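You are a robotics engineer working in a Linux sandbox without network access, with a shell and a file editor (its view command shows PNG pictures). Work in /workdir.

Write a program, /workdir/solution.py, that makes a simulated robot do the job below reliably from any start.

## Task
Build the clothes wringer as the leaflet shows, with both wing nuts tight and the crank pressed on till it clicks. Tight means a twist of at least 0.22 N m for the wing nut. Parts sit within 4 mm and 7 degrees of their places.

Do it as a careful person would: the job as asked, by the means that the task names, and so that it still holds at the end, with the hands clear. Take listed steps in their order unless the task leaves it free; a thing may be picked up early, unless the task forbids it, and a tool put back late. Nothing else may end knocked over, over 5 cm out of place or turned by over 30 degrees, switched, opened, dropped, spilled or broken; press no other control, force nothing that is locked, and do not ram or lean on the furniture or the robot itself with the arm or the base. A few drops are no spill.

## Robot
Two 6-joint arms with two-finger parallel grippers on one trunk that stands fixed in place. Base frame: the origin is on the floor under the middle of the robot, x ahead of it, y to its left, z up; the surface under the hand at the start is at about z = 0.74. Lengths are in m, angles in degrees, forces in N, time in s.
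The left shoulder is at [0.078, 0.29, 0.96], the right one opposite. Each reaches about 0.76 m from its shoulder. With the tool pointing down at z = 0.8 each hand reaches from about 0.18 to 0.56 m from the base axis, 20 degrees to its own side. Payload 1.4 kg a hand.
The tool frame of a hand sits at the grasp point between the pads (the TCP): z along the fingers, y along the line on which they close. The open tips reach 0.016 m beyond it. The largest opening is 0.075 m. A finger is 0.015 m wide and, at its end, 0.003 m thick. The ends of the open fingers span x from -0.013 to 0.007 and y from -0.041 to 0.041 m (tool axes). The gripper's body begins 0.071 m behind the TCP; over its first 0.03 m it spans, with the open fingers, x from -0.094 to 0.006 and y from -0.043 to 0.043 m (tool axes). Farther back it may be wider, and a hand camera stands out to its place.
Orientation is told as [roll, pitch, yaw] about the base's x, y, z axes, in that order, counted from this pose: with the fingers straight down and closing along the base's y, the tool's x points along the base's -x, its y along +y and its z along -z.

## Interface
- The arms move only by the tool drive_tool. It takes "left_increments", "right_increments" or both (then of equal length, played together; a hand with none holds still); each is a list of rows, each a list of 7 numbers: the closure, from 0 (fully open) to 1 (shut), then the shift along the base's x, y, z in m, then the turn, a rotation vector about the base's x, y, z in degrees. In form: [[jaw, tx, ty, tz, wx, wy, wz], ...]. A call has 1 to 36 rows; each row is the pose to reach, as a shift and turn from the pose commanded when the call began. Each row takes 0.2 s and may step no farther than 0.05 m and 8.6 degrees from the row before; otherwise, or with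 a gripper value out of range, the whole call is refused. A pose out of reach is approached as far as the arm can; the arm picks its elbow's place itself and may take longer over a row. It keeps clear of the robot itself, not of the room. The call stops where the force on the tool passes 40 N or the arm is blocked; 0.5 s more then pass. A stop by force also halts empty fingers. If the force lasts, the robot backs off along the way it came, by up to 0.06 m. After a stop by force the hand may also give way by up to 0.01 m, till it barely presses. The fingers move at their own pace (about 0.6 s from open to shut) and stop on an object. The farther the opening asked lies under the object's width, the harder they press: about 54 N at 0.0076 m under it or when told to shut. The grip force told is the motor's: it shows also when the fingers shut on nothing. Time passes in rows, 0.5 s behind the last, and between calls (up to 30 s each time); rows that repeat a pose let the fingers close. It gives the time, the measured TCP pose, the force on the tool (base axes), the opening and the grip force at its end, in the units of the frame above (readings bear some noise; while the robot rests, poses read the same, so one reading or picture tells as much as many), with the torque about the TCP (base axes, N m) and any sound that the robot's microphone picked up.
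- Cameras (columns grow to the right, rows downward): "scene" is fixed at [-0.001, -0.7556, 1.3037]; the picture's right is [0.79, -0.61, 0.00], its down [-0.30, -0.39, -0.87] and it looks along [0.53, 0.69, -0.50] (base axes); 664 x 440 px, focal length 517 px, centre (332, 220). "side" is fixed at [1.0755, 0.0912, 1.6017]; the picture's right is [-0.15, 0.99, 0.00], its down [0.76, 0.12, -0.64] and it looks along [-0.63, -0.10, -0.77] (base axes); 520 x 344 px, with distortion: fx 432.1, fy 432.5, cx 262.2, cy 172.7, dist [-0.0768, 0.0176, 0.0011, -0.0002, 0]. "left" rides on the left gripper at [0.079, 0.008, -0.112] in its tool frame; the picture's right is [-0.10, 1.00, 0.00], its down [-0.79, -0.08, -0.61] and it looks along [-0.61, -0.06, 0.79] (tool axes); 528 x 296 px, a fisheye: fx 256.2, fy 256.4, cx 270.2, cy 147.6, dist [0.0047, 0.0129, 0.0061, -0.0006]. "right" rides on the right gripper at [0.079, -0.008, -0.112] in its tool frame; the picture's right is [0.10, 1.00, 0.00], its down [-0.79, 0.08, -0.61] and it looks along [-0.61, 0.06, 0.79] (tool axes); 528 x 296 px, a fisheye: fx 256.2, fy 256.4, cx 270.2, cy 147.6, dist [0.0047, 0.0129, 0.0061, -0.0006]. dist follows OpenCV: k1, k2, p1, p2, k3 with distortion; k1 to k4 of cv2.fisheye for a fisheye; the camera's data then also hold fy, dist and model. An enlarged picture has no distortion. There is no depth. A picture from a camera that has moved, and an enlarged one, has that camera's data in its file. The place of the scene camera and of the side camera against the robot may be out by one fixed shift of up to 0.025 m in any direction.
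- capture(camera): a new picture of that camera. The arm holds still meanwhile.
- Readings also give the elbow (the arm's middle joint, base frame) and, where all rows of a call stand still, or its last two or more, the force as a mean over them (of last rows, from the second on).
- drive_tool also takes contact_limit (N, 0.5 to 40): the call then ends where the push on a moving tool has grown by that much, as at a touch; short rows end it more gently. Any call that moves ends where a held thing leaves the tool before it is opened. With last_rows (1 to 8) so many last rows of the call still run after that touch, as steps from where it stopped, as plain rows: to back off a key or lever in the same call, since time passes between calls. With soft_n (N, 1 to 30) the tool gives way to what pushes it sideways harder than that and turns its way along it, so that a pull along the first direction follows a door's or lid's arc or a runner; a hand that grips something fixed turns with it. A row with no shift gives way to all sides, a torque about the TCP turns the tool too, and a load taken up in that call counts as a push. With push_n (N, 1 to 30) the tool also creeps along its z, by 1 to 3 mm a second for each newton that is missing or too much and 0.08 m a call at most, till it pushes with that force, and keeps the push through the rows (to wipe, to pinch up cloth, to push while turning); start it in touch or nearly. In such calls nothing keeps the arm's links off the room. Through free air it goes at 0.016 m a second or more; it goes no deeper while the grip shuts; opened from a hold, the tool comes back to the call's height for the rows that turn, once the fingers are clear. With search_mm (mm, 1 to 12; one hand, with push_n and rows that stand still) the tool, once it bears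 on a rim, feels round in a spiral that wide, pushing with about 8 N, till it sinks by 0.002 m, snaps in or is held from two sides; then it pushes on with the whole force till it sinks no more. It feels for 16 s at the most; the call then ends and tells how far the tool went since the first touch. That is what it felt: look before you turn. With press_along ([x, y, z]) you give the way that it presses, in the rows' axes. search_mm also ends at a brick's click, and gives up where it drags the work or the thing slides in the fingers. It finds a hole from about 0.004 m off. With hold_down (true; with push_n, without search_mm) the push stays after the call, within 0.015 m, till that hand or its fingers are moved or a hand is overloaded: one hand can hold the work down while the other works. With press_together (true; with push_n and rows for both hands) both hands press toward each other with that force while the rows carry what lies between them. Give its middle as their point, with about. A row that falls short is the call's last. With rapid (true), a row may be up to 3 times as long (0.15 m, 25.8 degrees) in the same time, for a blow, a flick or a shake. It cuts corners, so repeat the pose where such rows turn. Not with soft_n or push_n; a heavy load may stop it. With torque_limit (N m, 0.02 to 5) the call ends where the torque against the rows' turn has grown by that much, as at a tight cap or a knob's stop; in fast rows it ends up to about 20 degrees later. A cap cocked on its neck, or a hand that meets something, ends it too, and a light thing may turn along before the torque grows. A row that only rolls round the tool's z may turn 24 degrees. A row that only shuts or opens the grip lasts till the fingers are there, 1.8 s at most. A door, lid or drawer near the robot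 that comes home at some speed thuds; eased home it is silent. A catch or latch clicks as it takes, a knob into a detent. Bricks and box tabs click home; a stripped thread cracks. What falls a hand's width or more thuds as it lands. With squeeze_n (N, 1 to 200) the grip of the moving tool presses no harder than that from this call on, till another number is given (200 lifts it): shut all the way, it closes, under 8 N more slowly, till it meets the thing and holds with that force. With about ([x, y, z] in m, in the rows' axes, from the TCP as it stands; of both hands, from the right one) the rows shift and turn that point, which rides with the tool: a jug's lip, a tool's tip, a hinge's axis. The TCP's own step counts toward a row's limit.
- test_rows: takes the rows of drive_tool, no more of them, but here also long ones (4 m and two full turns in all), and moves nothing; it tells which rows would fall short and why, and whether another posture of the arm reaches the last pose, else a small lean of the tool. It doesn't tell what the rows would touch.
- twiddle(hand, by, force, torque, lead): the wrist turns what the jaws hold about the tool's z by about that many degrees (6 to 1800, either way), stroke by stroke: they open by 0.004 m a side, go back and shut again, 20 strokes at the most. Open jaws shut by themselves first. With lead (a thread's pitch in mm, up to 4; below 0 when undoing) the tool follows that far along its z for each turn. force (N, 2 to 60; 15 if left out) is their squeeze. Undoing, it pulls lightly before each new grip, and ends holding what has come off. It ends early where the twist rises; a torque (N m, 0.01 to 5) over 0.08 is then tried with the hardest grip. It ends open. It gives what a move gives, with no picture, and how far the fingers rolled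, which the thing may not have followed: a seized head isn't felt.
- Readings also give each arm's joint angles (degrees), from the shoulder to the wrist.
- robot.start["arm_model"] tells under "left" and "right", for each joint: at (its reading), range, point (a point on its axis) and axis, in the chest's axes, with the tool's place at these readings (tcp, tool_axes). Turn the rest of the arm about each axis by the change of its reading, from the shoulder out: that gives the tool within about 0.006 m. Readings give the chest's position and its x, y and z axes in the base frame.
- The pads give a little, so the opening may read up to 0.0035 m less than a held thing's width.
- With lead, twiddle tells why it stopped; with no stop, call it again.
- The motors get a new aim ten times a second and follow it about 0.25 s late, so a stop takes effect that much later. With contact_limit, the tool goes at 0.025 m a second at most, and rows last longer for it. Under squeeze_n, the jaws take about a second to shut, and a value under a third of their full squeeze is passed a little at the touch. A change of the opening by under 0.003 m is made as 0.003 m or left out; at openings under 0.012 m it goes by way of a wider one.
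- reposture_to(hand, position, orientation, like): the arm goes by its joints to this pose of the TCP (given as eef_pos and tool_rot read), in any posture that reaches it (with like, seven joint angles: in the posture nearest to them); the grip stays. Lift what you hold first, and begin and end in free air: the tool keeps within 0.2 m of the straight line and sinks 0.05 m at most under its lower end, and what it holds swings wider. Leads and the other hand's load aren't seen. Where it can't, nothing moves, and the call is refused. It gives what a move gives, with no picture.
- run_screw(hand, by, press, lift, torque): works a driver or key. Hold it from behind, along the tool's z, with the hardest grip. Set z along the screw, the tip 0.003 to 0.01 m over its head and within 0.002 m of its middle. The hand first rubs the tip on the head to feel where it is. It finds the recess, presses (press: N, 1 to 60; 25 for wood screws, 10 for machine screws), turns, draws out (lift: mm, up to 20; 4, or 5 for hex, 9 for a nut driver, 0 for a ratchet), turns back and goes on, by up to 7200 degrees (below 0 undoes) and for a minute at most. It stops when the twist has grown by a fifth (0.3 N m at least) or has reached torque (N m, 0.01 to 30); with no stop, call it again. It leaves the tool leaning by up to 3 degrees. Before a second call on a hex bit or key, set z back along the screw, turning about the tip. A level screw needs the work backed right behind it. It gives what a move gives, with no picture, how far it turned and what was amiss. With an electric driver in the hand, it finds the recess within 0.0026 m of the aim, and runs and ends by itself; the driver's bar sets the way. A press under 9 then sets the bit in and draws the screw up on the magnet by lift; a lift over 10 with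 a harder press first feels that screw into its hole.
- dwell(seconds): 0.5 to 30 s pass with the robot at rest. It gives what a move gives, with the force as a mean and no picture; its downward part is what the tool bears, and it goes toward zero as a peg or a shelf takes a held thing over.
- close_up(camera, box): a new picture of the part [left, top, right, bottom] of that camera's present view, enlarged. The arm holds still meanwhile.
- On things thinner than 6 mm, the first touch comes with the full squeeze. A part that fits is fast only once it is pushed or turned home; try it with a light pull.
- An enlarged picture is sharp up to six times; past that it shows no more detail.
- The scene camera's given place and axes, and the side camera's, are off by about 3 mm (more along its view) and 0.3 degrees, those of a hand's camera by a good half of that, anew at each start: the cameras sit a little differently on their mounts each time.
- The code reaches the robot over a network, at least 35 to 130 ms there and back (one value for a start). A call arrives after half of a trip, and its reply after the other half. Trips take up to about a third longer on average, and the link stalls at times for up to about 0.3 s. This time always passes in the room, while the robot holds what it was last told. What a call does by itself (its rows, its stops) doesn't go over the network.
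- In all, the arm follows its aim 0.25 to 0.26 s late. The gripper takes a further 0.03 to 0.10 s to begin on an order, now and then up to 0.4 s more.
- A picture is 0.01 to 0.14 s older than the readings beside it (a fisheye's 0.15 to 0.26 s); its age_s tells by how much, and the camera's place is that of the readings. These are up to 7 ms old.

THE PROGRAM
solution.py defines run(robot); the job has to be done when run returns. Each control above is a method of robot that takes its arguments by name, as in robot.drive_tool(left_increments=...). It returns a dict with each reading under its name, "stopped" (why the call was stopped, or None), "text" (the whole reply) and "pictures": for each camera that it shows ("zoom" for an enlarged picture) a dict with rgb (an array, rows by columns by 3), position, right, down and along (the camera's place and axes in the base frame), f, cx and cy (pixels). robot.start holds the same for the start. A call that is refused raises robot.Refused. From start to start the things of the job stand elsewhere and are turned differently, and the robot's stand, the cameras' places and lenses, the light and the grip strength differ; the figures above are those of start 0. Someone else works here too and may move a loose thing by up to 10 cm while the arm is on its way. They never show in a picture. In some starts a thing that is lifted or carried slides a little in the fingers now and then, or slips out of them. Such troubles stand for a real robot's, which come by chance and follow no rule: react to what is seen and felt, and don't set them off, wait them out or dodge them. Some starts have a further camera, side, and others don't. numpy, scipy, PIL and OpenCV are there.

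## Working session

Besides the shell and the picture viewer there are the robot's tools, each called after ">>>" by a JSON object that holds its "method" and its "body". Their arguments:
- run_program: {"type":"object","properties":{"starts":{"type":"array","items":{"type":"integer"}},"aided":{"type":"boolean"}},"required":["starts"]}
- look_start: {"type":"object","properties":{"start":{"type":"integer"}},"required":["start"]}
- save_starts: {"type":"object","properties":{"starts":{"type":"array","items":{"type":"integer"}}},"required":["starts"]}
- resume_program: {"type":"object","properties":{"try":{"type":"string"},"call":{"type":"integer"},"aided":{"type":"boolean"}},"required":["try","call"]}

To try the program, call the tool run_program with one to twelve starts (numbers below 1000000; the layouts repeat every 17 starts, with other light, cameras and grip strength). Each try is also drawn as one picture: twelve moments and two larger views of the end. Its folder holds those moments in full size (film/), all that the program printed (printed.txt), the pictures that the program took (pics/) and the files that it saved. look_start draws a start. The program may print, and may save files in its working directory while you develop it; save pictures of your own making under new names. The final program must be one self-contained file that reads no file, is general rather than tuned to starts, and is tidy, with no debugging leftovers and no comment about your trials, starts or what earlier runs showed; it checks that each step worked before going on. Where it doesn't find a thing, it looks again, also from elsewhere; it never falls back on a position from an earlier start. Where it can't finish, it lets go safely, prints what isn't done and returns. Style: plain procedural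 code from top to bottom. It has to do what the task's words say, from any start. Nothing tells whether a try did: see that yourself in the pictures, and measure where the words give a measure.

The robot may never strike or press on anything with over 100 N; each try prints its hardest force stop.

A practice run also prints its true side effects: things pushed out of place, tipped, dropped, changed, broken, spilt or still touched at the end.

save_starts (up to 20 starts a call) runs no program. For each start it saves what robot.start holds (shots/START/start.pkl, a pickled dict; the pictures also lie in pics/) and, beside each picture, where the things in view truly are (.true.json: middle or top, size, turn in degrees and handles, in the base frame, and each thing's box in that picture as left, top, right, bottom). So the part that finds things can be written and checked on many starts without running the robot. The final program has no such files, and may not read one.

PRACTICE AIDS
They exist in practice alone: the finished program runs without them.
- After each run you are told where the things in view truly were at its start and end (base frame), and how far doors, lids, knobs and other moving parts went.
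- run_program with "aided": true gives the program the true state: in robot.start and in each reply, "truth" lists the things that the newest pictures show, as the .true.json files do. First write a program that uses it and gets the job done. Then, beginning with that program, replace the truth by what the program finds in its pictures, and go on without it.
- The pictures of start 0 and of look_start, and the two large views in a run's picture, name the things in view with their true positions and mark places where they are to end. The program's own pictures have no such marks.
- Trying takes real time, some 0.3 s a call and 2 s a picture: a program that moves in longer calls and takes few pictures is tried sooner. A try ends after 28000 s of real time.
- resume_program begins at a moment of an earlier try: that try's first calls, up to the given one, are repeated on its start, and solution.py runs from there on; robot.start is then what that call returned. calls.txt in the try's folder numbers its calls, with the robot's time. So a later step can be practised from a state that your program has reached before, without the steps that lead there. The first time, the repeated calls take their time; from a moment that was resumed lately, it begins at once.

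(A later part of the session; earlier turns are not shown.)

```bash
cd /workdir; wc -l src/*.py; ls dev runs | head -120
```

```text
   203 src/10_geometry.py
   156 src/20_models.py
   201 src/30_vision.py
   204 src/40_arms.py
   266 src/50_motion.py
   169 src/60_sight.py
   233 src/65_search.py
   137 src/70_survey.py
   290 src/75_grips.py
    45 src/80_seats.py
   220 src/85_handling.py
   104 src/88_nuts.py
    83 src/89_crank.py
   207 src/90_fitting.py
    89 src/95_job.py
  2607 total
dev:
arm_err.py
arm_fit.py
armerr.pkl
build.py
cal_big.py
cal_board.py
cal_frame.py
cal_frame2.py
cal_pan.py
cal_small.py
cal_spring.py
cal_spring2.py
dims.py
dims2.py
dry.sh
e1.py
e2.py
e3.py
e4.py
e5.py
ex.py
fake.py
fake2.py
fing.py
fing2.py
fk.py
frameP.pkl
hook.py
hook2.py
kin.py
kin_.py
lg.sh
ov.py
play.py
se.py
sheet.py
stat.py
sub.py
sv.py
t1.py
t10.py
t11.py
t12.py
t13.py
t14.py
t15.py
t16.py
t17.py
t18.py
t19.py
t2.py
t20.py
t3.py
t4.py
t5.py
t6.py
t7.py
t8.py
t9.py
tools.py
tri.py
x1.py
x2.py
x3.py
x4.py
x5.py
x6.py
x7.py

runs:
002_start0
003_start0
004_start0
005_start0
005_start6
006_start14
007_start1
008_start1
009_start1
010_start15
010_start2
010_start6
010_start7
010_start8
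010_start9
011_start0
012_start0
013_start0
014_start0
015_start0
016_start0
017_start0
018_start0
019_start0
020_start0
021_start0
022_start0
023_start0
024_start0
025_start0
026_start0
027_start0
028_start0
029_start0
030_start0
031_start0
032_start0
033_start0
034_start0
035_start0
036_start0
037_start0
038_start2
038_start4
038_start9
039_start2
040_start2
041_start17
041_start18
```

```bash
cd /workdir; cat src/10_geometry.py src/20_models.py
```

```text
"""Builds the clothes wringer of the leaflet with both arms.

Every part has a solid model. The models are fitted to the edges in the cameras' pictures, which gives the
poses of the parts and, from the frame, the true poses of the hands. Grips are chosen by reach and clearance.
Lengths are in m (the models' drawings in mm), angles in degrees, poses are 4 x 4 matrices in the base frame.
"""
from functools import cache
from types import SimpleNamespace

import cv2
import numpy as np
from scipy.ndimage import minimum_filter1d
from scipy.spatial import ConvexHull
from scipy.spatial.transform import Rotation

MM = 0.001
X, Y, Z = np.eye(3)


# ---------------------------------------------------------------- poses

def pose(position=(0, 0, 0), rotation=np.eye(3)):
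    """One pose, or many from many positions or rotations."""
    matrix = np.zeros(np.broadcast_shapes(np.shape(position)[:-1], rotation.shape[:-2]) + (4, 4))
    matrix[..., :3, :3], matrix[..., :3, 3], matrix[..., 3, 3] = rotation, position, 1
    return matrix


def rot(axis, degrees=1.0):
    return Rotation.from_rotvec(np.radians(degrees)[..., None] * np.asarray(axis, float)).as_matrix()


def turn(axis, degrees=1.0):
    return pose(rotation=rot(axis, degrees))


def inverse(matrix):
    return np.linalg.inv(matrix)


def apply(matrix, points):
    """Carries a point or a list of points by a pose, or a list of points by each of many poses."""
    shift = matrix[:3, 3] if matrix.ndim == 2 else matrix[:, None, :3, 3]
    return np.asarray(points) @ np.swapaxes(matrix[..., :3, :3], -1, -2) + shift


def unit(vectors):
    return vectors / (np.linalg.norm(vectors, axis=-1, keepdims=True) + 1e-12)


def shifted(matrix, shift):
    return pose(shift) @ matrix


def difference(target, start):
    """The shift and the rotation vector (degrees) that lead from start to target, in base axes."""
    spin = Rotation.from_matrix(target[:3, :3] @ start[:3, :3].T).as_rotvec(degrees=True)
    return target[:3, 3] - start[:3, 3], spin


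def moved(start, shift, spin):
    return pose(start[..., :3, 3] + shift, rot(spin) @ start[..., :3, :3])


def about(place, motion):
    """A motion given in the axes of a pose, as a motion in the base frame."""
    return place @ motion @ inverse(place)


def gap(first, second):
    shift, spin = difference(first, second)
    return np.linalg.norm(shift), np.linalg.norm(spin)


def blend(start, target, share):
    shift, spin = difference(target, start)
    return moved(start, share * shift, share * spin)


# ---------------------------------------------------------------- solid models

def prism(outline, low, high, axis=2):
    """Corners of a convex outline drawn out along an axis."""
    return np.array([np.insert(np.array(point, float), axis, end) for point in outline for end in (low, high)])


def block(x, y, z):
    return np.array([(a, b, c) for a in x for b in y for c in z], float)


def lathe(profile, centre=(0, 0), axis=2, sides=20):
    """Corners of a convex turned shape; the profile lists (place along the axis, radius)."""
    angles = np.arange(sides) * 2 * np.pi / sides
    return np.array([np.insert(centre + radius * np.array([np.cos(a), np.sin(a)]), axis, place)
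                     for place, radius in profile for a in angles])


def depth_in(planes, points):
    """How far points lie outside a convex solid (negative inside)."""
    return (points @ planes[:, :3].T + planes[:, 3]).max(axis=-1)


def make_model(shapes, spacing=1.5, marks=(), above=-np.inf):
    """A union of convex shapes with points sampled on their edges above a height. Marks add edges but no matter."""
    hulls = [ConvexHull(shape * MM) for shape in list(shapes) + list(marks)]
    solids = [np.unique(np.round(np.vstack([hull.equations, np.c_[np.eye(3), -hull.max_bound], np.c_[-np.eye(3), hull.min_bound]]), 6), axis=0)
              for hull in hulls[:len(shapes)]]
    rows = []
    for index, hull in enumerate(hulls):
        samples = []
        for face, neighbours in enumerate(hull.neighbors):
            for corner, other in enumerate(neighbours):
                first, second = hull.equations[face, :3], hull.equations[other, :3]
                if other < face or first @ second > 0.9995:
                    continue
                a, b = hull.points[np.delete(hull.simplices[face], corner)]
                length = np.linalg.norm(b - a)
                count = max(1, round(length / (spacing * MM)))
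                for share in (np.arange(count) + 0.5) / count:
                    samples.append([*(a + share * (b - a)), *(b - a) / length, *first, *second, length / count])
        samples = np.array(samples)
        points, first, second = samples[:, :3], samples[:, 6:9], samples[:, 9:12]
        sharp = (first * second).sum(1) < 0.85
        covered = np.zeros((3, len(points)), bool)
        for probe, way in enumerate((first + second, first - second, second - first)):
            for planes in solids[:index] + solids[index + 1:] if index < len(solids) else ():
                covered[probe] |= depth_in(planes, points + 0.3 * MM * unit(way)) < 0
        keep = np.where(sharp, covered.sum(0) % 2 == 0, ~covered[0])
        rows.append(np.column_stack([samples, sharp, (points[:, 2] > above * MM) | (index >= len(solids))])[keep])
    rows = np.vstack(rows)
    corners = [hull.points[hull.vertices] for hull in hulls[:len(shapes)]]
    middles = np.array([(c.min(0) + c.max(0)) / 2 for c in corners])
    everything = np.vstack(corners)
    outline = np.vstack([everything, rows[:, :3]])
    outline = outline[np.unique(np.round(outline / (2 * spacing * MM)), axis=0, return_index=True)[1]]
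    rows = rows[rows[:, 14] > 0]
    return SimpleNamespace(
        points=rows[:, :3], tangents=rows[:, 3:6], first=rows[:, 6:9], second=rows[:, 9:12],
        lengths=rows[:, 12], sharp=rows[:, 13] > 0, solids=solids, middles=middles, outline=outline, pieces=corners, holes=(),
        corners=everything[ConvexHull(everything).vertices], boxes=np.array([(c.min(0), c.max(0)) for c in corners]),
        radii=np.array([np.linalg.norm(c - m, axis=1).max() for c, m in zip(corners, middles)]),
        centre=(everything.min(0) + everything.max(0)) / 2, size=np.linalg.norm(np.ptp(everything, axis=0)) / 2)


def hidden(model, eye, points):
    """Which of the points the model hides from the eye, all in the model's frame."""
    result = np.zeros(len(points), bool)
    rays = eye - points
    lengths = (rays * rays).sum(1)
    for planes, middle, radius in zip(model.solids, model.middles, model.radii):
        share = np.clip(((middle - points) * rays).sum(1) / lengths, 0, 1)
        near = np.flatnonzero(~result & (((points + share[:, None] * rays - middle) ** 2).sum(1) < radius ** 2))
        if len(near):
            height = points[near] @ planes[:, :3].T + planes[:, 3] + 0.15 * MM
            slope = rays[near] @ planes[:, :3].T + 1e-12
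            crossing = -height / slope
            result[near] = np.where(slope < 0, crossing, 0).max(1).clip(0) < np.where(slope > 0, crossing, 1).min(1)
    return result


def screened(bodies, eye, points):
    """Which of the points any of the bodies, a list of (model, pose), hides from the eye."""
    result = np.zeros(len(points), bool)
    for model, place in bodies:
        back = inverse(place)
        result[~result] = hidden(model, apply(back, eye), apply(back, points[~result]))
    return result


def distances(model, points, cap):
    """How far points lie from the model, up to the cap, all in the model's frame."""
    flat = points.reshape(-1, 3)
    result = np.full(len(flat), cap)
    near = np.arange(len(flat))
    for axis, (low, high) in enumerate(zip(model.boxes[:, 0].min(0), model.boxes[:, 1].max(0))):
        near = near[np.abs(flat[near, axis] - (low + high) / 2) < (high - low) / 2 + cap]
    columns = flat[near].T.copy()
    for planes, (low, high) in zip(model.solids, model.boxes) if len(near) else ():
        inside = near[((columns > low[:, None] - cap) & (columns < high[:, None] + cap)).all(0)]
        if len(inside):
            result[inside] = np.minimum(result[inside], depth_in(planes, flat[inside]))
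    return result.reshape(points.shape[:-1])


def clearance(movers, places, obstacles, cap=0.012):
    """The least distance, up to the cap, between the movers at each of their places and the obstacles.

    Movers and obstacles are lists of (model, pose); the movers' poses are relative to the places.
    """
    result = np.full(len(places), cap)
    for model, offset in movers:
        poses = places @ offset
        centres = apply(poses, model.centre[None])[:, 0]
        for other, place in obstacles:
            local = apply(inverse(place), centres)[:, None]
            apart = np.maximum(other.boxes[:, 0] - local, local - other.boxes[:, 1]).clip(0)
            near = np.flatnonzero((np.linalg.norm(apart, axis=2).min(1) < model.size + cap) & (result > -2 * MM))
            for some in np.array_split(near, len(near) // 300 + 1) if len(near) else ():
                relative = inverse(place) @ poses[some]
                ours = distances(other, apply(relative, model.outline), cap).min(1)
                theirs = distances(model, apply(inverse(relative), other.outline), cap).min(1)
                result[some] = np.minimum.reduce([result[some], ours, theirs])
    return result


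# ---------------------------------------------------------------- the parts, drawn in mm

def rounded(xs, ys, radius):
    """The outline of a rectangle with rounded corners."""
    corners = ((xs[1] - radius, ys[1] - radius), (xs[0] + radius, ys[1] - radius),
               (xs[0] + radius, ys[0] + radius), (xs[1] - radius, ys[0] + radius))
    return np.array([(x + radius * np.cos(angle), y + radius * np.sin(angle)) for quarter, (x, y) in enumerate(corners)
                     for angle in (quarter + np.linspace(0, 1, 5)) * np.pi / 2])


def frame_model():
    """Origin under the middle of the base, x away from the robot, the rollers along y."""
    shapes = [block((-74.2, 74.2), (-149.5, 149.5), (1, 11.6))]
    for side in (1, -1):
        cheek = (side * 117.2, side * 134.7)
        shapes.append(prism([(-65.5, 11.6), (65.5, 11.6), (27.4, 69.3), (-27.4, 69.3)], *cheek, axis=1))
        shapes.append(block((side * 53, side * 56), (-60.5, 60.5), (11.6, 15.6)))
        shapes.append(block((-29, 29), (side * 103, side * 106), (11.6, 15.6)))
        for way in (1, -1):
            shapes.append(block((way * 14.35, way * 27), cheek, (69.3, 184.7)))
            shapes.append(prism([(way * 27, 66.3), (way * 27, 96.9), (way * 74.8, 96.9), (way * 74.8, 89.3)], *cheek, axis=1))
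            shapes.append(lathe([(96.9, 2.9), (108.5, 2.9), (111.5, 1.8)], (way * 56.5, side * 126), sides=14))
            stud = [(184.7, 2.9), (205, 2.9), (205.8, 2.3)] if side != way else [(184.7, 2.9), (193.3, 2.9), (196.3, 1.8)]
            shapes.append(lathe(stud, (way * 20.7, side * 126), sides=14))
    return make_model(shapes)


def bearing_model(height, groove_above, groove_below, extra=()):
    """Origin under the middle, the shaft's grooves along y."""
    arc = np.linspace(0, np.pi, 9)
    xs, cuts = np.r_[-12.1, -6.8 * np.cos(arc), 12.1], np.r_[0, 6.8 * np.sin(arc), 0]
    shapes = [prism([(xs[k], z) for k in (n, n + 1) for z in (groove_below * cuts[k], height - groove_above * cuts[k])],
                    -13.5, 13.5, axis=1) for n in range(len(xs) - 1)]
    shapes += [block((a * 12.1, a * 18.9), (b * 9.8, b * 13.5), (0, height)) for a in (1, -1) for b in (1, -1)]
    return make_model(shapes + list(extra), 1.0)


def roller_model(with_crank_end):
    """Origin in the middle, the axis along y, the crank's end at -y."""
    shapes = [lathe([(-110, 19.5), (-107.5, 22), (107.5, 22), (110, 19.5)], axis=1, sides=28),
              lathe([(-152.7 if with_crank_end else -142, 6.1), (142, 6.1)], axis=1)]
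    if with_crank_end:
        shapes.append(lathe([(-170, 3.5), (-167.6, 4.65), (-152.7, 4.65)], axis=1))
    return make_model(shapes)


def plank_model(width, thickness, holes):
    """Origin under the middle, the length along y."""
    marks = [lathe([(thickness - 0.1, 3.7), (thickness, 3.7)], (x, y), sides=16) for x in holes for y in (126, -126)]
    model = make_model([block((-width / 2, width / 2), (-140, 140), (0, thickness))], marks=marks)
    model.holes = block(holes, (126, -126), (thickness,)) * MM
    return model


def pan_model():
    """Origin under the middle, the length along y. It is so shiny that only the edges of its rim and its floor show."""
    ring = rounded((-50, 50), (-100, 100), 8)
    inner = ring * (49.2 / 50, 99.2 / 100)
    walls = [prism([ring[k - 1], ring[k], inner[k], inner[k - 1]], 1, 22) for k in range(len(ring))]
    return make_model(walls + [prism(ring, 0, 1)], 2.5, [prism(rounded((-48, 48), (-98, 98), 5), 3, 3.1)], above=20)


def spring_model(spin):
    """Origin under the middle, the axis along z. Its edges are those of the wire; a core hides the far side."""
    def normal(turns, around):
        angle = 2 * np.pi * turns + np.radians(spin)
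        return np.column_stack([np.cos(angle) * np.cos(around), np.sin(angle) * np.cos(around), np.sin(around)])

    def surface(turns, around):
        height = np.interp(turns, (0, 0.72, 6.28, 7), (1.1, 1.2, 29.4, 29.5))
        return MM * (7.1 * normal(turns, 0 * around) + np.outer(height, Z) + 1.2 * normal(turns, around))

    rows = []
    for arounds, along, across, length in ((np.arange(12) / 2, 0, 0.25, 1.2), (np.arange(-2, 3) / 2, 1 / 72, 0, 1.2)):
        turns, around = (grid.ravel() for grid in np.meshgrid(np.arange(0, 7, 1 / 36), arounds * np.pi / 3))
        step = along, across * np.pi / 3
        points = surface(turns, around)
        rows.append(np.column_stack([points, unit(surface(turns + step[1] / 100, around + step[0]) - points),
                                     normal(turns - step[0], around - step[1]), normal(turns + step[0], around + step[1]),
                                     np.full(len(points), length * MM)]))
    rows = np.vstack(rows)
    model = make_model([lathe([(0, 8.3), (30.6, 8.3)])], 1.0)
    model.points, model.tangents, model.first, model.second = np.split(rows[:, :12], 4, axis=1)
    model.lengths, model.sharp = rows[:, 12], np.zeros(len(rows), bool)
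    model.solids = make_model([lathe([(2.5, 5.6), (28, 5.6)])]).solids
    return model


def nut_model():
    """Origin under the hub, the axis along z, the wings along x."""
    wing = [(6.4, 2.3), (17.5, 9.2), (17.8, 12), (17.7, 19), (15.5, 20.9), (11.2, 20.5), (5.9, 9.8)]
    shapes = [prism([(way * x, z) for x, z in wing], -2, 2, axis=1) for way in (1, -1)]
    return make_model(shapes + [lathe([(0, 7.8), (11, 7.8)], sides=24)], 0.7, [lathe([(-0.05, 3.3), (11.05, 3.3)], sides=16)])


def crank_model():
    """Origin at the bottom of the socket, which opens toward +y; the arm hangs along -z."""
    plate = prism(rounded((-10.5, 10.5), (-61.5, 10.5), 5.2), -5.7, 0, axis=1)
    hub = lathe([(0, 10.7), (18.3, 10.7)], axis=1)
    handle = lathe([(-5.7, 6.3), (-15.9, 10.6), (-55.6, 10.6), (-61.5, 8)], (0, -54.5), axis=1)
    return make_model([plate, hub, handle], 1.0, [lathe([(18.2, 6.2), (18.3, 6.2)], axis=1)])


def finger_model(side):
    """In tool axes, with the pad's face at y = 0."""
    sections = [(16, 6.5, -0.3, 0, 1.9), (4, 6.8, -10.6, 0, 4.3), (-10, 7.2, -23.7, 0.6, 6.3),
                (-25, 7.6, -37, 1.4, 11.1), (-40, 8, -48.2, 2.2, 17.2), (-52, 8.4, -69.1, 2.8, 22.1),
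                (-62, 8.6, -93.7, 3.3, 22.5), (-71, 8.6, -93.7, 3.3, 22.5)]
    rings = [block((front, back), (side * inner, side * outer), (z,)) for z, front, back, inner, outer in sections]
    return make_model([np.vstack(pair) for pair in zip(rings, rings[1:])], 1.2)


def hand_model():
    """The gripper behind its fingers, in tool axes."""
    return make_model([block((-92, 7), (-44, 44), (-88, -65)), lathe([(-195, 30), (-88, 30)], (-44, 0), sides=10),
                       block((-100, -70), (-17, 17), (-122, -88))], 2.5)


def camera_model():
    """A hand's camera on its stalk, in tool axes."""
    return make_model([block((-16, 70), (-12, 12), (-126, -114)),
                       prism([(63, -121), (83, -105.5), (98, -125), (78, -140.5)], -21, 21, axis=1)], 2.5)


def stand_model():
    """The robot's platform, its mast and the feet of its arms in the base frame, with the berth that the arms give them."""
    feet = [lathe([(865, 62), (1030, 58)], (65, y), sides=8) for y in (300, -300)]
    return make_model([block((-100, 168), (-470, 470), (770, 865)), block((-100, 10), (-50, 50), (865, 1500)), *feet], 8)


FRAME = frame_model()
FINGERS = {side: finger_model(side) for side in (1, -1)}
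HAND = hand_model()
CAMERA = camera_model()
STAND = stand_model()
WRIST = make_model([block((-40, 38), (-38, 38), (-38, 110)), block((-104, -40), (-36, 36), (25, 112))], 5)
FOREARM = make_model([block((-85, 42), (-42, 42), (-35, 225))], 6)
LEAFLET = make_model([prism([(115, 0), (265, 290), (400, 290), (400, 0)], -290, 290, axis=1)], 12)
COILS = [spring_model(spin) for spin in range(0, 360, 30)]
WEIGHTS = {'grey roller': 5.4, 'cream roller': 5.0, 'bridge': 1.3, 'feed board': 0.8, 'drip pan': 1.0, 'crank': 0.8}
MODELS = {
    'drip pan': pan_model(),
    'bottom bearing': bearing_model(20, 1, 0),
    'tall bearing': bearing_model(45, 1, 1),
    'pinned bearing': bearing_model(18, 0, 1, [lathe([(18, 5), (28.8, 5), (32, 3.6)])]),
    'grey roller': roller_model(True),
    'cream roller': roller_model(False),
    'spring': COILS[0],
    'bridge': plank_model(56, 12, (20.7, -20.7)),
    'feed board': plank_model(46, 10, (0,)),
    'wing nut': nut_model(),
    'crank': crank_model(),
    'parts board': make_model([block((-60, 60), (-166, 166), (0, 8))], 2.5),
}
```

```bash
cd /workdir; cat src/30_vision.py src/40_arms.py
```

```text
# ---------------------------------------------------------------- fitting models to pictures

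def make_view(picture):
    axes = np.column_stack([picture['right'], picture['down'], picture['along']])
    tones = cv2.GaussianBlur(np.log(picture['rgb'].astype(np.float32) + 25), (0, 0), 0.7)
    return SimpleNamespace(rgb=picture['rgb'], tones=tones, f=picture['f'], cx=picture['cx'], cy=picture['cy'],
                           pose=pose(picture['position'], Rotation.from_matrix(axes).as_matrix()),
                           screens=[], responses={})


def project(view, points):
    local = apply(inverse(view.pose), points)
    return local[..., :2] / np.maximum(local[..., 2:], 0.01) * view.f + (view.cx - 0.5, view.cy - 0.5)


def in_picture(view, pixels, border=4):
    return ((pixels > border) & (pixels < np.array(view.rgb.shape[1::-1]) - 1 - border)).all(-1)


def visible_edges(view, model, place, screens=(), most=500, anywhere=False):
    """Indices of the model's edge samples that the view shows; with anywhere, if nothing else were in the way."""
    eye = apply(inverse(place), view.pose[:3, 3])
    rays = unit(eye - model.points)
    first, second = (rays * model.first).sum(1), (rays * model.second).sum(1)
    shown = np.where(model.sharp, np.maximum(first, second) > 0, first * second < 0)
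    shown &= np.abs((rays * model.tangents).sum(1)) < 0.97
    index = np.flatnonzero(shown)
    if not anywhere:
        index = index[in_picture(view, project(view, apply(place, model.points[index])))]
    index = index[::len(index) // (2 * most) + 1]
    index = index[~hidden(model, eye, model.points[index])]
    if not anywhere:
        index = index[~screened(list(screens) + view.screens, view.pose[:3, 3], apply(place, model.points[index]))]
    return index


def edge_pixels(view, points, tangents):
    """Where edge samples lie in the picture, and the edges' normals there."""
    pixels = project(view, points)
    ways = unit(project(view, points + 0.1 * MM * tangents) - pixels)
    return pixels, ways[..., ::-1] * (1, -1)


def edge_slopes(view, points, normals, pivot):
    """How many pixels edge samples move along their normals for a shift of the pivot and a turn about it."""
    local = apply(inverse(view.pose), points)
    pull = np.column_stack([normals, -(normals * local[:, :2]).sum(1) / local[:, 2]])
    pull = pull * view.f / local[:, 2:] @ view.pose[:3, :3].T
    return np.hstack([pull, np.cross(points - pivot, pull)])


def edge_candidates(view, pixels, normals, reach):
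    """The edges that cross each sample's normal: their offsets in pixels and their strengths from 0 to 1."""
    across = np.arange(-reach - 2, reach + 3)[None, :, None, None] * normals[:, None, None]
    along = np.arange(-4, 5, 2)[None, None, :, None] * (normals[:, ::-1] * (1, -1))[:, None, None]
    grid = (pixels[:, None, None] + across + along).astype(np.float32).reshape(len(pixels), -1, 2)
    strips = cv2.remap(view.tones, grid, None, cv2.INTER_LINEAR, borderMode=cv2.BORDER_REPLICATE)
    strips = strips.reshape(len(pixels), -1, 5, 3)
    steps = strips[:, 2:] - strips[:, :-2]
    mean = steps.mean(2)
    slope = np.sqrt((mean ** 2).mean(2))
    scatter = np.sqrt(((steps - mean[:, :, None]) ** 2).mean((2, 3)))
    before, here, after = slope[:, :-2], slope[:, 1:-1], slope[:, 2:]
    offsets = np.arange(-reach, reach + 1) + ((after - before) / (4 * here - 2 * before - 2 * after + 1e-9)).clip(-1, 1)
    strengths = here ** 2 / (here ** 2 + 0.035 ** 2 + 2 * scatter[:, 1:-1] ** 2)
    return offsets, strengths * ((here >= before) & (here > after))


def refine(views, bodies, pivot, slack, reaches=(12, 5, 3), screens=()):
    """Moves rigidly joined bodies, a list of (model, pose), until their edges meet the pictures' edges.

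    The slack is the 6 x 6 spread of the shift of the pivot and of the turn about it (radians) that is
    believed possible. Returns the motion, the share of the edges that were met and the information gained.
    """
    belief = np.linalg.inv(slack)
    total, information, met, seen = np.zeros(6), belief, 0.0, 0.0
    motion = np.eye(4)
    for reach in reaches:
        slopes, offsets, strengths, weights = [], [], [], []
        placed = [(model, motion @ place) for model, place in bodies]
        for view in views:
            for number, (model, place) in enumerate(placed):
                index = visible_edges(view, model, place, list(screens) + placed[:number] + placed[number + 1:])
                if len(index) < 3:
                    continue
                points = apply(place, model.points[index])
                pixels, normals = edge_pixels(view, points, model.tangents[index] @ place[:3, :3].T)
                slopes.append(edge_slopes(view, points, normals, pivot + total[:3]))
                found = edge_candidates(view, pixels, normals, reach)
                offsets.append(found[0])
                strengths.append(found[1])
                weights.append((model.lengths[index] * view.f / apply(inverse(view.pose), points)[:, 2] / 8).clip(0, 1))
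        if not slopes:
            return SimpleNamespace(motion=motion, score=0.0, count=0.0, information=0 * belief)
        slopes, offsets, strengths, weights = map(np.concatenate, (slopes, offsets, strengths, weights))
        step = np.zeros(6)
        for width in np.geomspace(max(reach / 2, 1.2), max(reach / 6, 1.0), 7):
            misses = offsets - (slopes @ step)[:, None]
            likely = strengths * np.exp(-0.5 * (misses / width) ** 2)
            trust = weights * likely.sum(1) / (likely.sum(1) + 0.25) / (2 * width) ** 2
            miss = (likely * misses).sum(1) / (likely.sum(1) + 1e-9)
            information = slopes.T * trust @ slopes + belief
            step += np.linalg.solve(information, slopes.T @ (trust * miss) - belief @ (total + step))
        misses = offsets - (slopes @ step)[:, None]
        met, seen = weights @ (strengths * np.exp(-0.5 * (misses / 1.5) ** 2)).max(1), weights.sum()
        motion = moved(pose(pivot + total[:3]), step[:3], np.degrees(step[3:])) @ pose(-pivot - total[:3]) @ motion
        total += step
    return SimpleNamespace(motion=motion, score=met / seen, count=seen, information=information - belief)


def spread_of(shift, degrees, axes=np.eye(3)):
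    """A 6 x 6 spread from the uncertainties along and about three axes."""
    result = np.zeros((6, 6))
    result[:3, :3] = axes * (np.ones(3) * shift) ** 2 @ axes.T
    result[3:, 3:] = axes * np.radians(np.ones(3) * degrees) ** 2 @ axes.T
    return result


def responses(view, shrink):
    """Maps of how clear an edge is near each pixel, for eight directions, on a smaller picture."""
    if shrink not in view.responses:
        small = cv2.resize(view.tones, None, fx=1 / shrink, fy=1 / shrink, interpolation=cv2.INTER_AREA)
        dx, dy = cv2.Sobel(small, cv2.CV_32F, 1, 0) / 4, cv2.Sobel(small, cv2.CV_32F, 0, 1) / 4
        xx, xy, yy = (dx * dx).mean(2), (dx * dy).mean(2), (dy * dy).mean(2)
        power = xx + yy
        clear = power / (power + 0.06 ** 2 + 0.7 * cv2.GaussianBlur(power, (0, 0), 2.5))
        maps = []
        for angle in np.arange(8) * np.pi / 8:
            c, s = np.cos(angle), np.sin(angle)
            agree = (c * c * xx + 2 * c * s * xy + s * s * yy) / (power + 1e-9)
            layer = cv2.dilate((clear * agree ** 4).astype(np.float32), np.ones((2, 2)))
            maps.append(cv2.GaussianBlur(layer, (0, 0), 0.8))
        view.responses[shrink] = np.array(maps)
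    return view.responses[shrink]


def slide_scores(view, points, tangents, reach, shrink):
    """How well edge samples fit for each shift across the picture of up to reach small pixels."""
    pixels, normals = edge_pixels(view, points, tangents)
    maps = responses(view, shrink)
    ways = np.round(np.arctan2(normals[:, 1], normals[:, 0]) * 8 / np.pi).astype(int) % 8
    cells = np.round((pixels + 0.5) / shrink).astype(int)
    steps = np.arange(-reach, reach + 1)
    rows = (cells[:, 1, None] + steps).clip(0, maps.shape[1] - 1)
    columns = (cells[:, 0, None] + steps).clip(0, maps.shape[2] - 1)
    return maps[ways[:, None, None], rows[:, :, None], columns[:, None, :]].mean(0)


def best_shifts(scores, count):
    """The highest separate peaks of a map of slide_scores, as (score, shift in small pixels)."""
    rows, columns = np.nonzero(scores >= cv2.dilate(scores, np.ones((5, 5))))
    order = np.argsort(-scores[rows, columns])[:count]
    return [(scores[rows[k], columns[k]], np.array([columns[k], rows[k]]) - len(scores) // 2) for k in order]


def sideways(view, point, pixels):
    """The shift, square to the view, that moves a point by so many pixels."""
    return view.pose[:3, :2] @ pixels * apply(inverse(view.pose), point)[2] / view.f


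def either_way(span, step):
    count = round(min(span / step, 4))
    return np.linspace(-span, span, 2 * count + 1) if count else [0]


def register(view, body, pivot, slack, screens=(), tries=3):
    """Like refine for one body in one view, where it may lie as far off as the slack allows.

    It tries out shifts across the picture together with the two other motions that warp the body's image most.
    """
    model, place = body
    index = visible_edges(view, model, place, screens)
    if len(index) < 10:
        return SimpleNamespace(motion=np.eye(4), score=0.0, count=0.0, information=0 * slack)
    index = index[::len(index) // 250 + 1]
    points, tangents = apply(place, model.points[index]), model.tangents[index] @ place[:3, :3].T
    across, sight = view.pose[:3, :2], unit(pivot - view.pose[:3, 3])
    depth = max(0.05, apply(inverse(view.pose), pivot)[2])
    reach = min(120, 2 * np.sqrt(np.trace(across.T @ slack[:3, :3] @ across)) * view.f / depth)
    shrink = int(np.clip(reach / 20, 2, 4))
    others = np.column_stack([np.r_[sight, 0, 0, 0], np.eye(6)[:, 3:]])
    others = others @ np.linalg.cholesky(others.T @ slack @ others)
    normals = edge_pixels(view, points, tangents)[1]
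    warps = edge_slopes(view, points, normals, pivot) @ others
    _, sizes, modes = np.linalg.svd(warps - normals @ np.linalg.lstsq(normals, warps, rcond=0.05)[0], full_matrices=False)
    steps = 1.5 * shrink * np.sqrt(len(points)) / sizes
    guesses = []
    for first in either_way(1.8, steps[0]):
        for second in either_way(1.5, steps[1]):
            twist = others @ (first * modes[0] + second * modes[1])
            start = moved(pose(pivot), twist[:3], np.degrees(twist[3:])) @ pose(-pivot)
            scores = slide_scores(view, apply(start, points), tangents @ start[:3, :3].T, int(reach / shrink) + 1, shrink)
            guesses += [(score, shifted(start, sideways(view, pivot, shift * shrink))) for score, shift in best_shifts(scores, tries)]
    fits = []
    for _, guess in sorted(guesses, key=lambda entry: -entry[0])[:tries]:
        fit = refine([view], [(model, guess @ place)], apply(guess, pivot), slack, (5 * shrink, 3 * shrink, 4, 3), screens)
        fit.motion = fit.motion @ guess
        fits.append(fit)
    return max(fits, key=lambda fit: fit.score)


# ---------------------------------------------------------------- the arms and what is known of the cell

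cell = SimpleNamespace()

OPENING = 0.075
TOOL_DOWN = np.diag([-1.0, 1.0, -1.0])
LINKS = ((0, 0, 0), (0.02, 0, 0), (0, 0, 0.264), (0, 0, 0.2524), (0, 0, 0.0738), (0, 0, 0.1665))
AXES = (Z, Y, Y, Y, -X, Z)
TCP_ASIDE = 0.044
JOINT_LOW = np.array([-120, -85, 4, -74, -82, -118])
JOINT_HIGH = np.array([120, 115, 158, 101, 82, 118])
LAG = np.array([0.28, 0.75, 0.45, 0.25, 0.48, 0.38])
PLAY = 0.15
STIFFNESS = np.radians([70, 65, 45, 20, 10, 12])
MIDDLING = np.array([0, 25, 80, 45, 0, 0])


def link_poses(arm, joints):
    """The poses of the arm's foot and its six links, for one posture or many; the last is the tool's."""
    poses = [pose(arm.foot + 0 * joints[..., :3])]
    for link, axis, angle in zip(LINKS, AXES, joints.T):
        poses.append(poses[-1] @ pose(link, rot(axis, angle)))
    return poses[:-1] + [poses[-1] @ pose(TCP_ASIDE * X)]


def tool_at(arm, joints):
    return link_poses(arm, joints)[-1]


def joints_for(arm, tools):
    """The joint angles for one or many tool poses; out of reach, the elbow's angle is negative."""
    x, z = tools[..., :3, 0], tools[..., :3, 2]
    centre = tools[..., :3, 3] - TCP_ASIDE * x - LINKS[5][2] * z - arm.foot
    heading = np.arctan2(centre[..., 1], centre[..., 0])
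    out = np.stack([np.cos(heading), np.sin(heading), 0 * heading], -1)
    swing = np.arcsin((z * np.cross(Z, out)).sum(-1).clip(-1, 1))
    pitch = np.arctan2((z * out).sum(-1), z[..., 2]) % (2 * np.pi)
    reach = (centre * out).sum(-1) - LINKS[1][0] - LINKS[4][2] * np.sin(pitch)
    height = centre[..., 2] - LINKS[4][2] * np.cos(pitch)
    upper, fore = LINKS[2][2], LINKS[3][2]
    bend = (reach ** 2 + height ** 2 - upper ** 2 - fore ** 2) / (2 * upper * fore)
    elbow = np.where(bend < 1, np.arccos(bend.clip(-1, 1)), 1 - bend)
    shoulder = np.arctan2(reach, height) - np.arctan2(fore * np.sin(elbow), upper + fore * np.cos(elbow))
    unrolled = np.cos(pitch)[..., None] * out - np.sin(pitch)[..., None] * Z
    roll = np.arctan2((x * np.cross(z, unrolled)).sum(-1), (x * unrolled).sum(-1))
    return np.degrees(np.stack([heading, shoulder, elbow, pitch - shoulder - elbow, swing, roll], -1))


def leeway(joints):
    """Degrees to the nearest joint limit; near a stretched elbow they count less."""
    room = np.minimum(joints - JOINT_LOW, JOINT_HIGH - joints)
    return np.minimum(room.min(-1), (joints[..., 2] - 14) / 2)


def tool_pose(position, tilt=0, yaw=0, roll=0):
    """A tool pose that points down, rolled about itself, tilted away from the robot and then turned."""
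    return pose(position, rot(Z, yaw) @ rot(Y, -tilt) @ rot(Z, roll) @ TOOL_DOWN)


def take_readings(reply):
    cell.sounds += reply['text'].partition('heard:')[2].partition('\n')[0]
    for arm in cell.arms:
        angles = Rotation.from_euler('xyz', reply[arm.name + '_tool_rot'], degrees=True)
        arm.reading = pose(reply[arm.name + '_eef_pos'], angles.as_matrix() @ TOOL_DOWN)
        arm.joints = joints_for(arm, arm.reading)
        arm.width = reply[arm.name + '_gripper_width']
        arm.force = np.array(reply[arm.name + '_wrist_force'])
        arm.torque = np.array(reply[arm.name + '_torque'])


def other_arm(arm):
    return cell.arms[arm is cell.arms[0]]


# The motors' readings miss the true poses. A Kalman filter learns a small twist of every link of both arms
# from the pictures. It also holds the errors of the frame's pose and of the subject, the part in work.

ARM_ERRORS = 59
FRAME_ERRORS = slice(2 * ARM_ERRORS, 2 * ARM_ERRORS + 6)
SUBJECT_ERRORS = slice(2 * ARM_ERRORS + 6, 2 * ARM_ERRORS + 12)
LOCAL_DOUBT = np.r_[[1.2 * MM] * 3, [np.radians(0.25)] * 3]


def arm_doubts():
    """The sizes expected of the links' twists, of the joints' sag and play and of what these leave unexplained."""
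    twists = [np.r_[[2 * MM] * 3, np.radians((0.5 if link < 4 else 1.5) + 1.5 * np.abs(axis))]
              for link, axis in enumerate((0 * Z, *AXES))]
    return np.r_[np.concatenate(twists), np.radians([0.2, 0.2, 0.5, 0.5, 0.5] + [PLAY] * 6), LOCAL_DOUBT]


def carried(place, point):
    """Turns a twist in the axes of a pose into the shift of a point and the turn, in base axes."""
    axes = place[..., :3, :3]
    return np.block([[axes, np.cross(axes, (point - place[..., :3, 3])[..., None], axis=-2)], [0 * axes, axes]])


def error_effects(arm, joints, point):
    """How each of the arm's errors shifts a point that rides with the tool, and turns the tool."""
    links = link_poses(arm, joints)
    effects = [carried(link, point) for link in links]
    origins = np.array([link[..., :3, 3] for link in links])
    hinges = np.stack([effect[..., 3:] @ axis for effect, axis in zip(effects[1:], AXES)], -1)
    masses = ((1.4, origins[2:4].mean(0)), (1.0, origins[3:5].mean(0)), (1.2, origins[5:].mean(0)))
    for joint in range(1, 6):
        load = sum(mass * np.cross(centre - origins[joint + 1], -9.8 * Z) for mass, centre in masses[min(joint - 1, 2):])
        effects.append(hinges[..., [joint]] * (load * hinges[..., 3:, joint]).sum(-1)[..., None, None])
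    return np.concatenate(effects + [hinges * arm.play, carried(pose(origins[6]), point)], -1)


def true_pose(arm, reading=None):
    reading = arm.reading if reading is None else reading
    error = error_effects(arm, joints_for(arm, reading), reading[..., :3, 3]) @ cell.errors[arm.errors]
    return moved(reading, error[..., :3], np.degrees(error[..., 3:]))


def reading_for(arm, true):
    reading = true
    for _ in range(4):
        reading = moved(reading, *difference(true, true_pose(arm, reading)))
    return reading


def postures_for(arm, trues):
    """The joint angles for many true poses, roughly: the arm's errors are taken for mere offsets of its joints."""
    return joints_for(arm, trues) + MIDDLING - joints_for(arm, true_pose(arm, tool_at(arm, MIDDLING)))


def age_errors():
    """The unexplained part of an arm's error fades as the arm leaves the posture where it was seen."""
    for arm in cell.arms:
        kept = np.exp(-np.linalg.norm(arm.joints - arm.seen_joints) / 100 - 0.02)
        local = np.arange(arm.errors.stop - 6, arm.errors.stop)
        cell.errors[local] *= kept
        cell.doubt[local] *= kept
        cell.doubt[:, local] *= kept
        cell.doubt[local, local] += (1 - kept ** 2) * LOCAL_DOUBT ** 2
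        arm.seen_joints = arm.joints


def set_doubt(errors, spread):
    cell.doubt[errors] = cell.doubt[:, errors] = 0
    cell.doubt[errors, errors] = spread


def make_thing(kind, place, holder=None):
    """A part's pose is kept relative to its holder: an arm, the frame, or none for a loose part.

    Home is where it last lay, borne the weight (N) with which it hangs on a hand.
    """
    return SimpleNamespace(kind=kind, model=FRAME if kind == 'frame' else MODELS[kind], pose=place, holder=holder,
                           home=place, borne=0.0, spins=np.zeros(len(COILS)))


def place_of(thing):
    if thing.holder is None:
        return thing.pose
    return (cell.frame.pose if thing.holder is cell.frame else true_pose(thing.holder)) @ thing.pose


def hand_over(thing, holder):
    """Keeps the thing where it is, but relative to another holder."""
    place = place_of(thing)
    thing.pose, thing.holder = np.eye(4), holder
    thing.pose = inverse(place_of(thing)) @ place


def held_by(holder):
    return [thing for thing in cell.things if thing.holder is holder]


def bodies_of(things):
    return [(thing.model, place_of(thing)) for thing in things]


def gripper(width):
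    return [(FINGERS[side], pose(side * width / 2 * Y)) for side in (1, -1)] + [(HAND, np.eye(4)), (CAMERA, np.eye(4))]


def arm_bodies(arm, tool=None, width=None):
    """The gripper, the wrist and the forearm, as they are or as they would be at a true pose."""
    links = link_poses(arm, arm.joints if tool is None else postures_for(arm, tool))
    tool, width = (true_pose(arm), arm.width) if tool is None else (tool, width)
    return [(model, tool @ offset) for model, offset in gripper(width)] + [(WRIST, links[4]), (FOREARM, links[3])]


def set_up(robot):
    cell.robot, cell.mishaps = robot, (RuntimeError, ValueError, IndexError, robot.Refused)
    cell.arms = [SimpleNamespace(name=name, side=side, foot=np.array([0.06, 0.3 * side, 0]) + robot.start['chest position'],
                                 errors=slice(number * ARM_ERRORS, (number + 1) * ARM_ERRORS), sag=np.zeros(6),
                                 play=np.zeros(6), thrusts=[], tried=[])
                 for number, (name, side) in enumerate((('left', 1), ('right', -1)))]
    cell.sounds = ''
    take_readings(robot.start)
    for arm in cell.arms:
        arm.lens = robot.start['pictures'][arm.name]
        arm.mount = inverse(arm.reading) @ make_view(arm.lens).pose
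        arm.command = arm.sent = arm.reading
        arm.opening, arm.seen_joints = min(arm.width, OPENING), arm.joints
    cell.doubt = np.diag(np.r_[arm_doubts(), arm_doubts(), np.zeros(12)] ** 2)
    cell.errors = np.zeros(len(cell.doubt))
    cell.frame, cell.subject, cell.things, cell.fixtures = None, None, [], [(STAND, np.eye(4))]
    cell.table = 0.74
```

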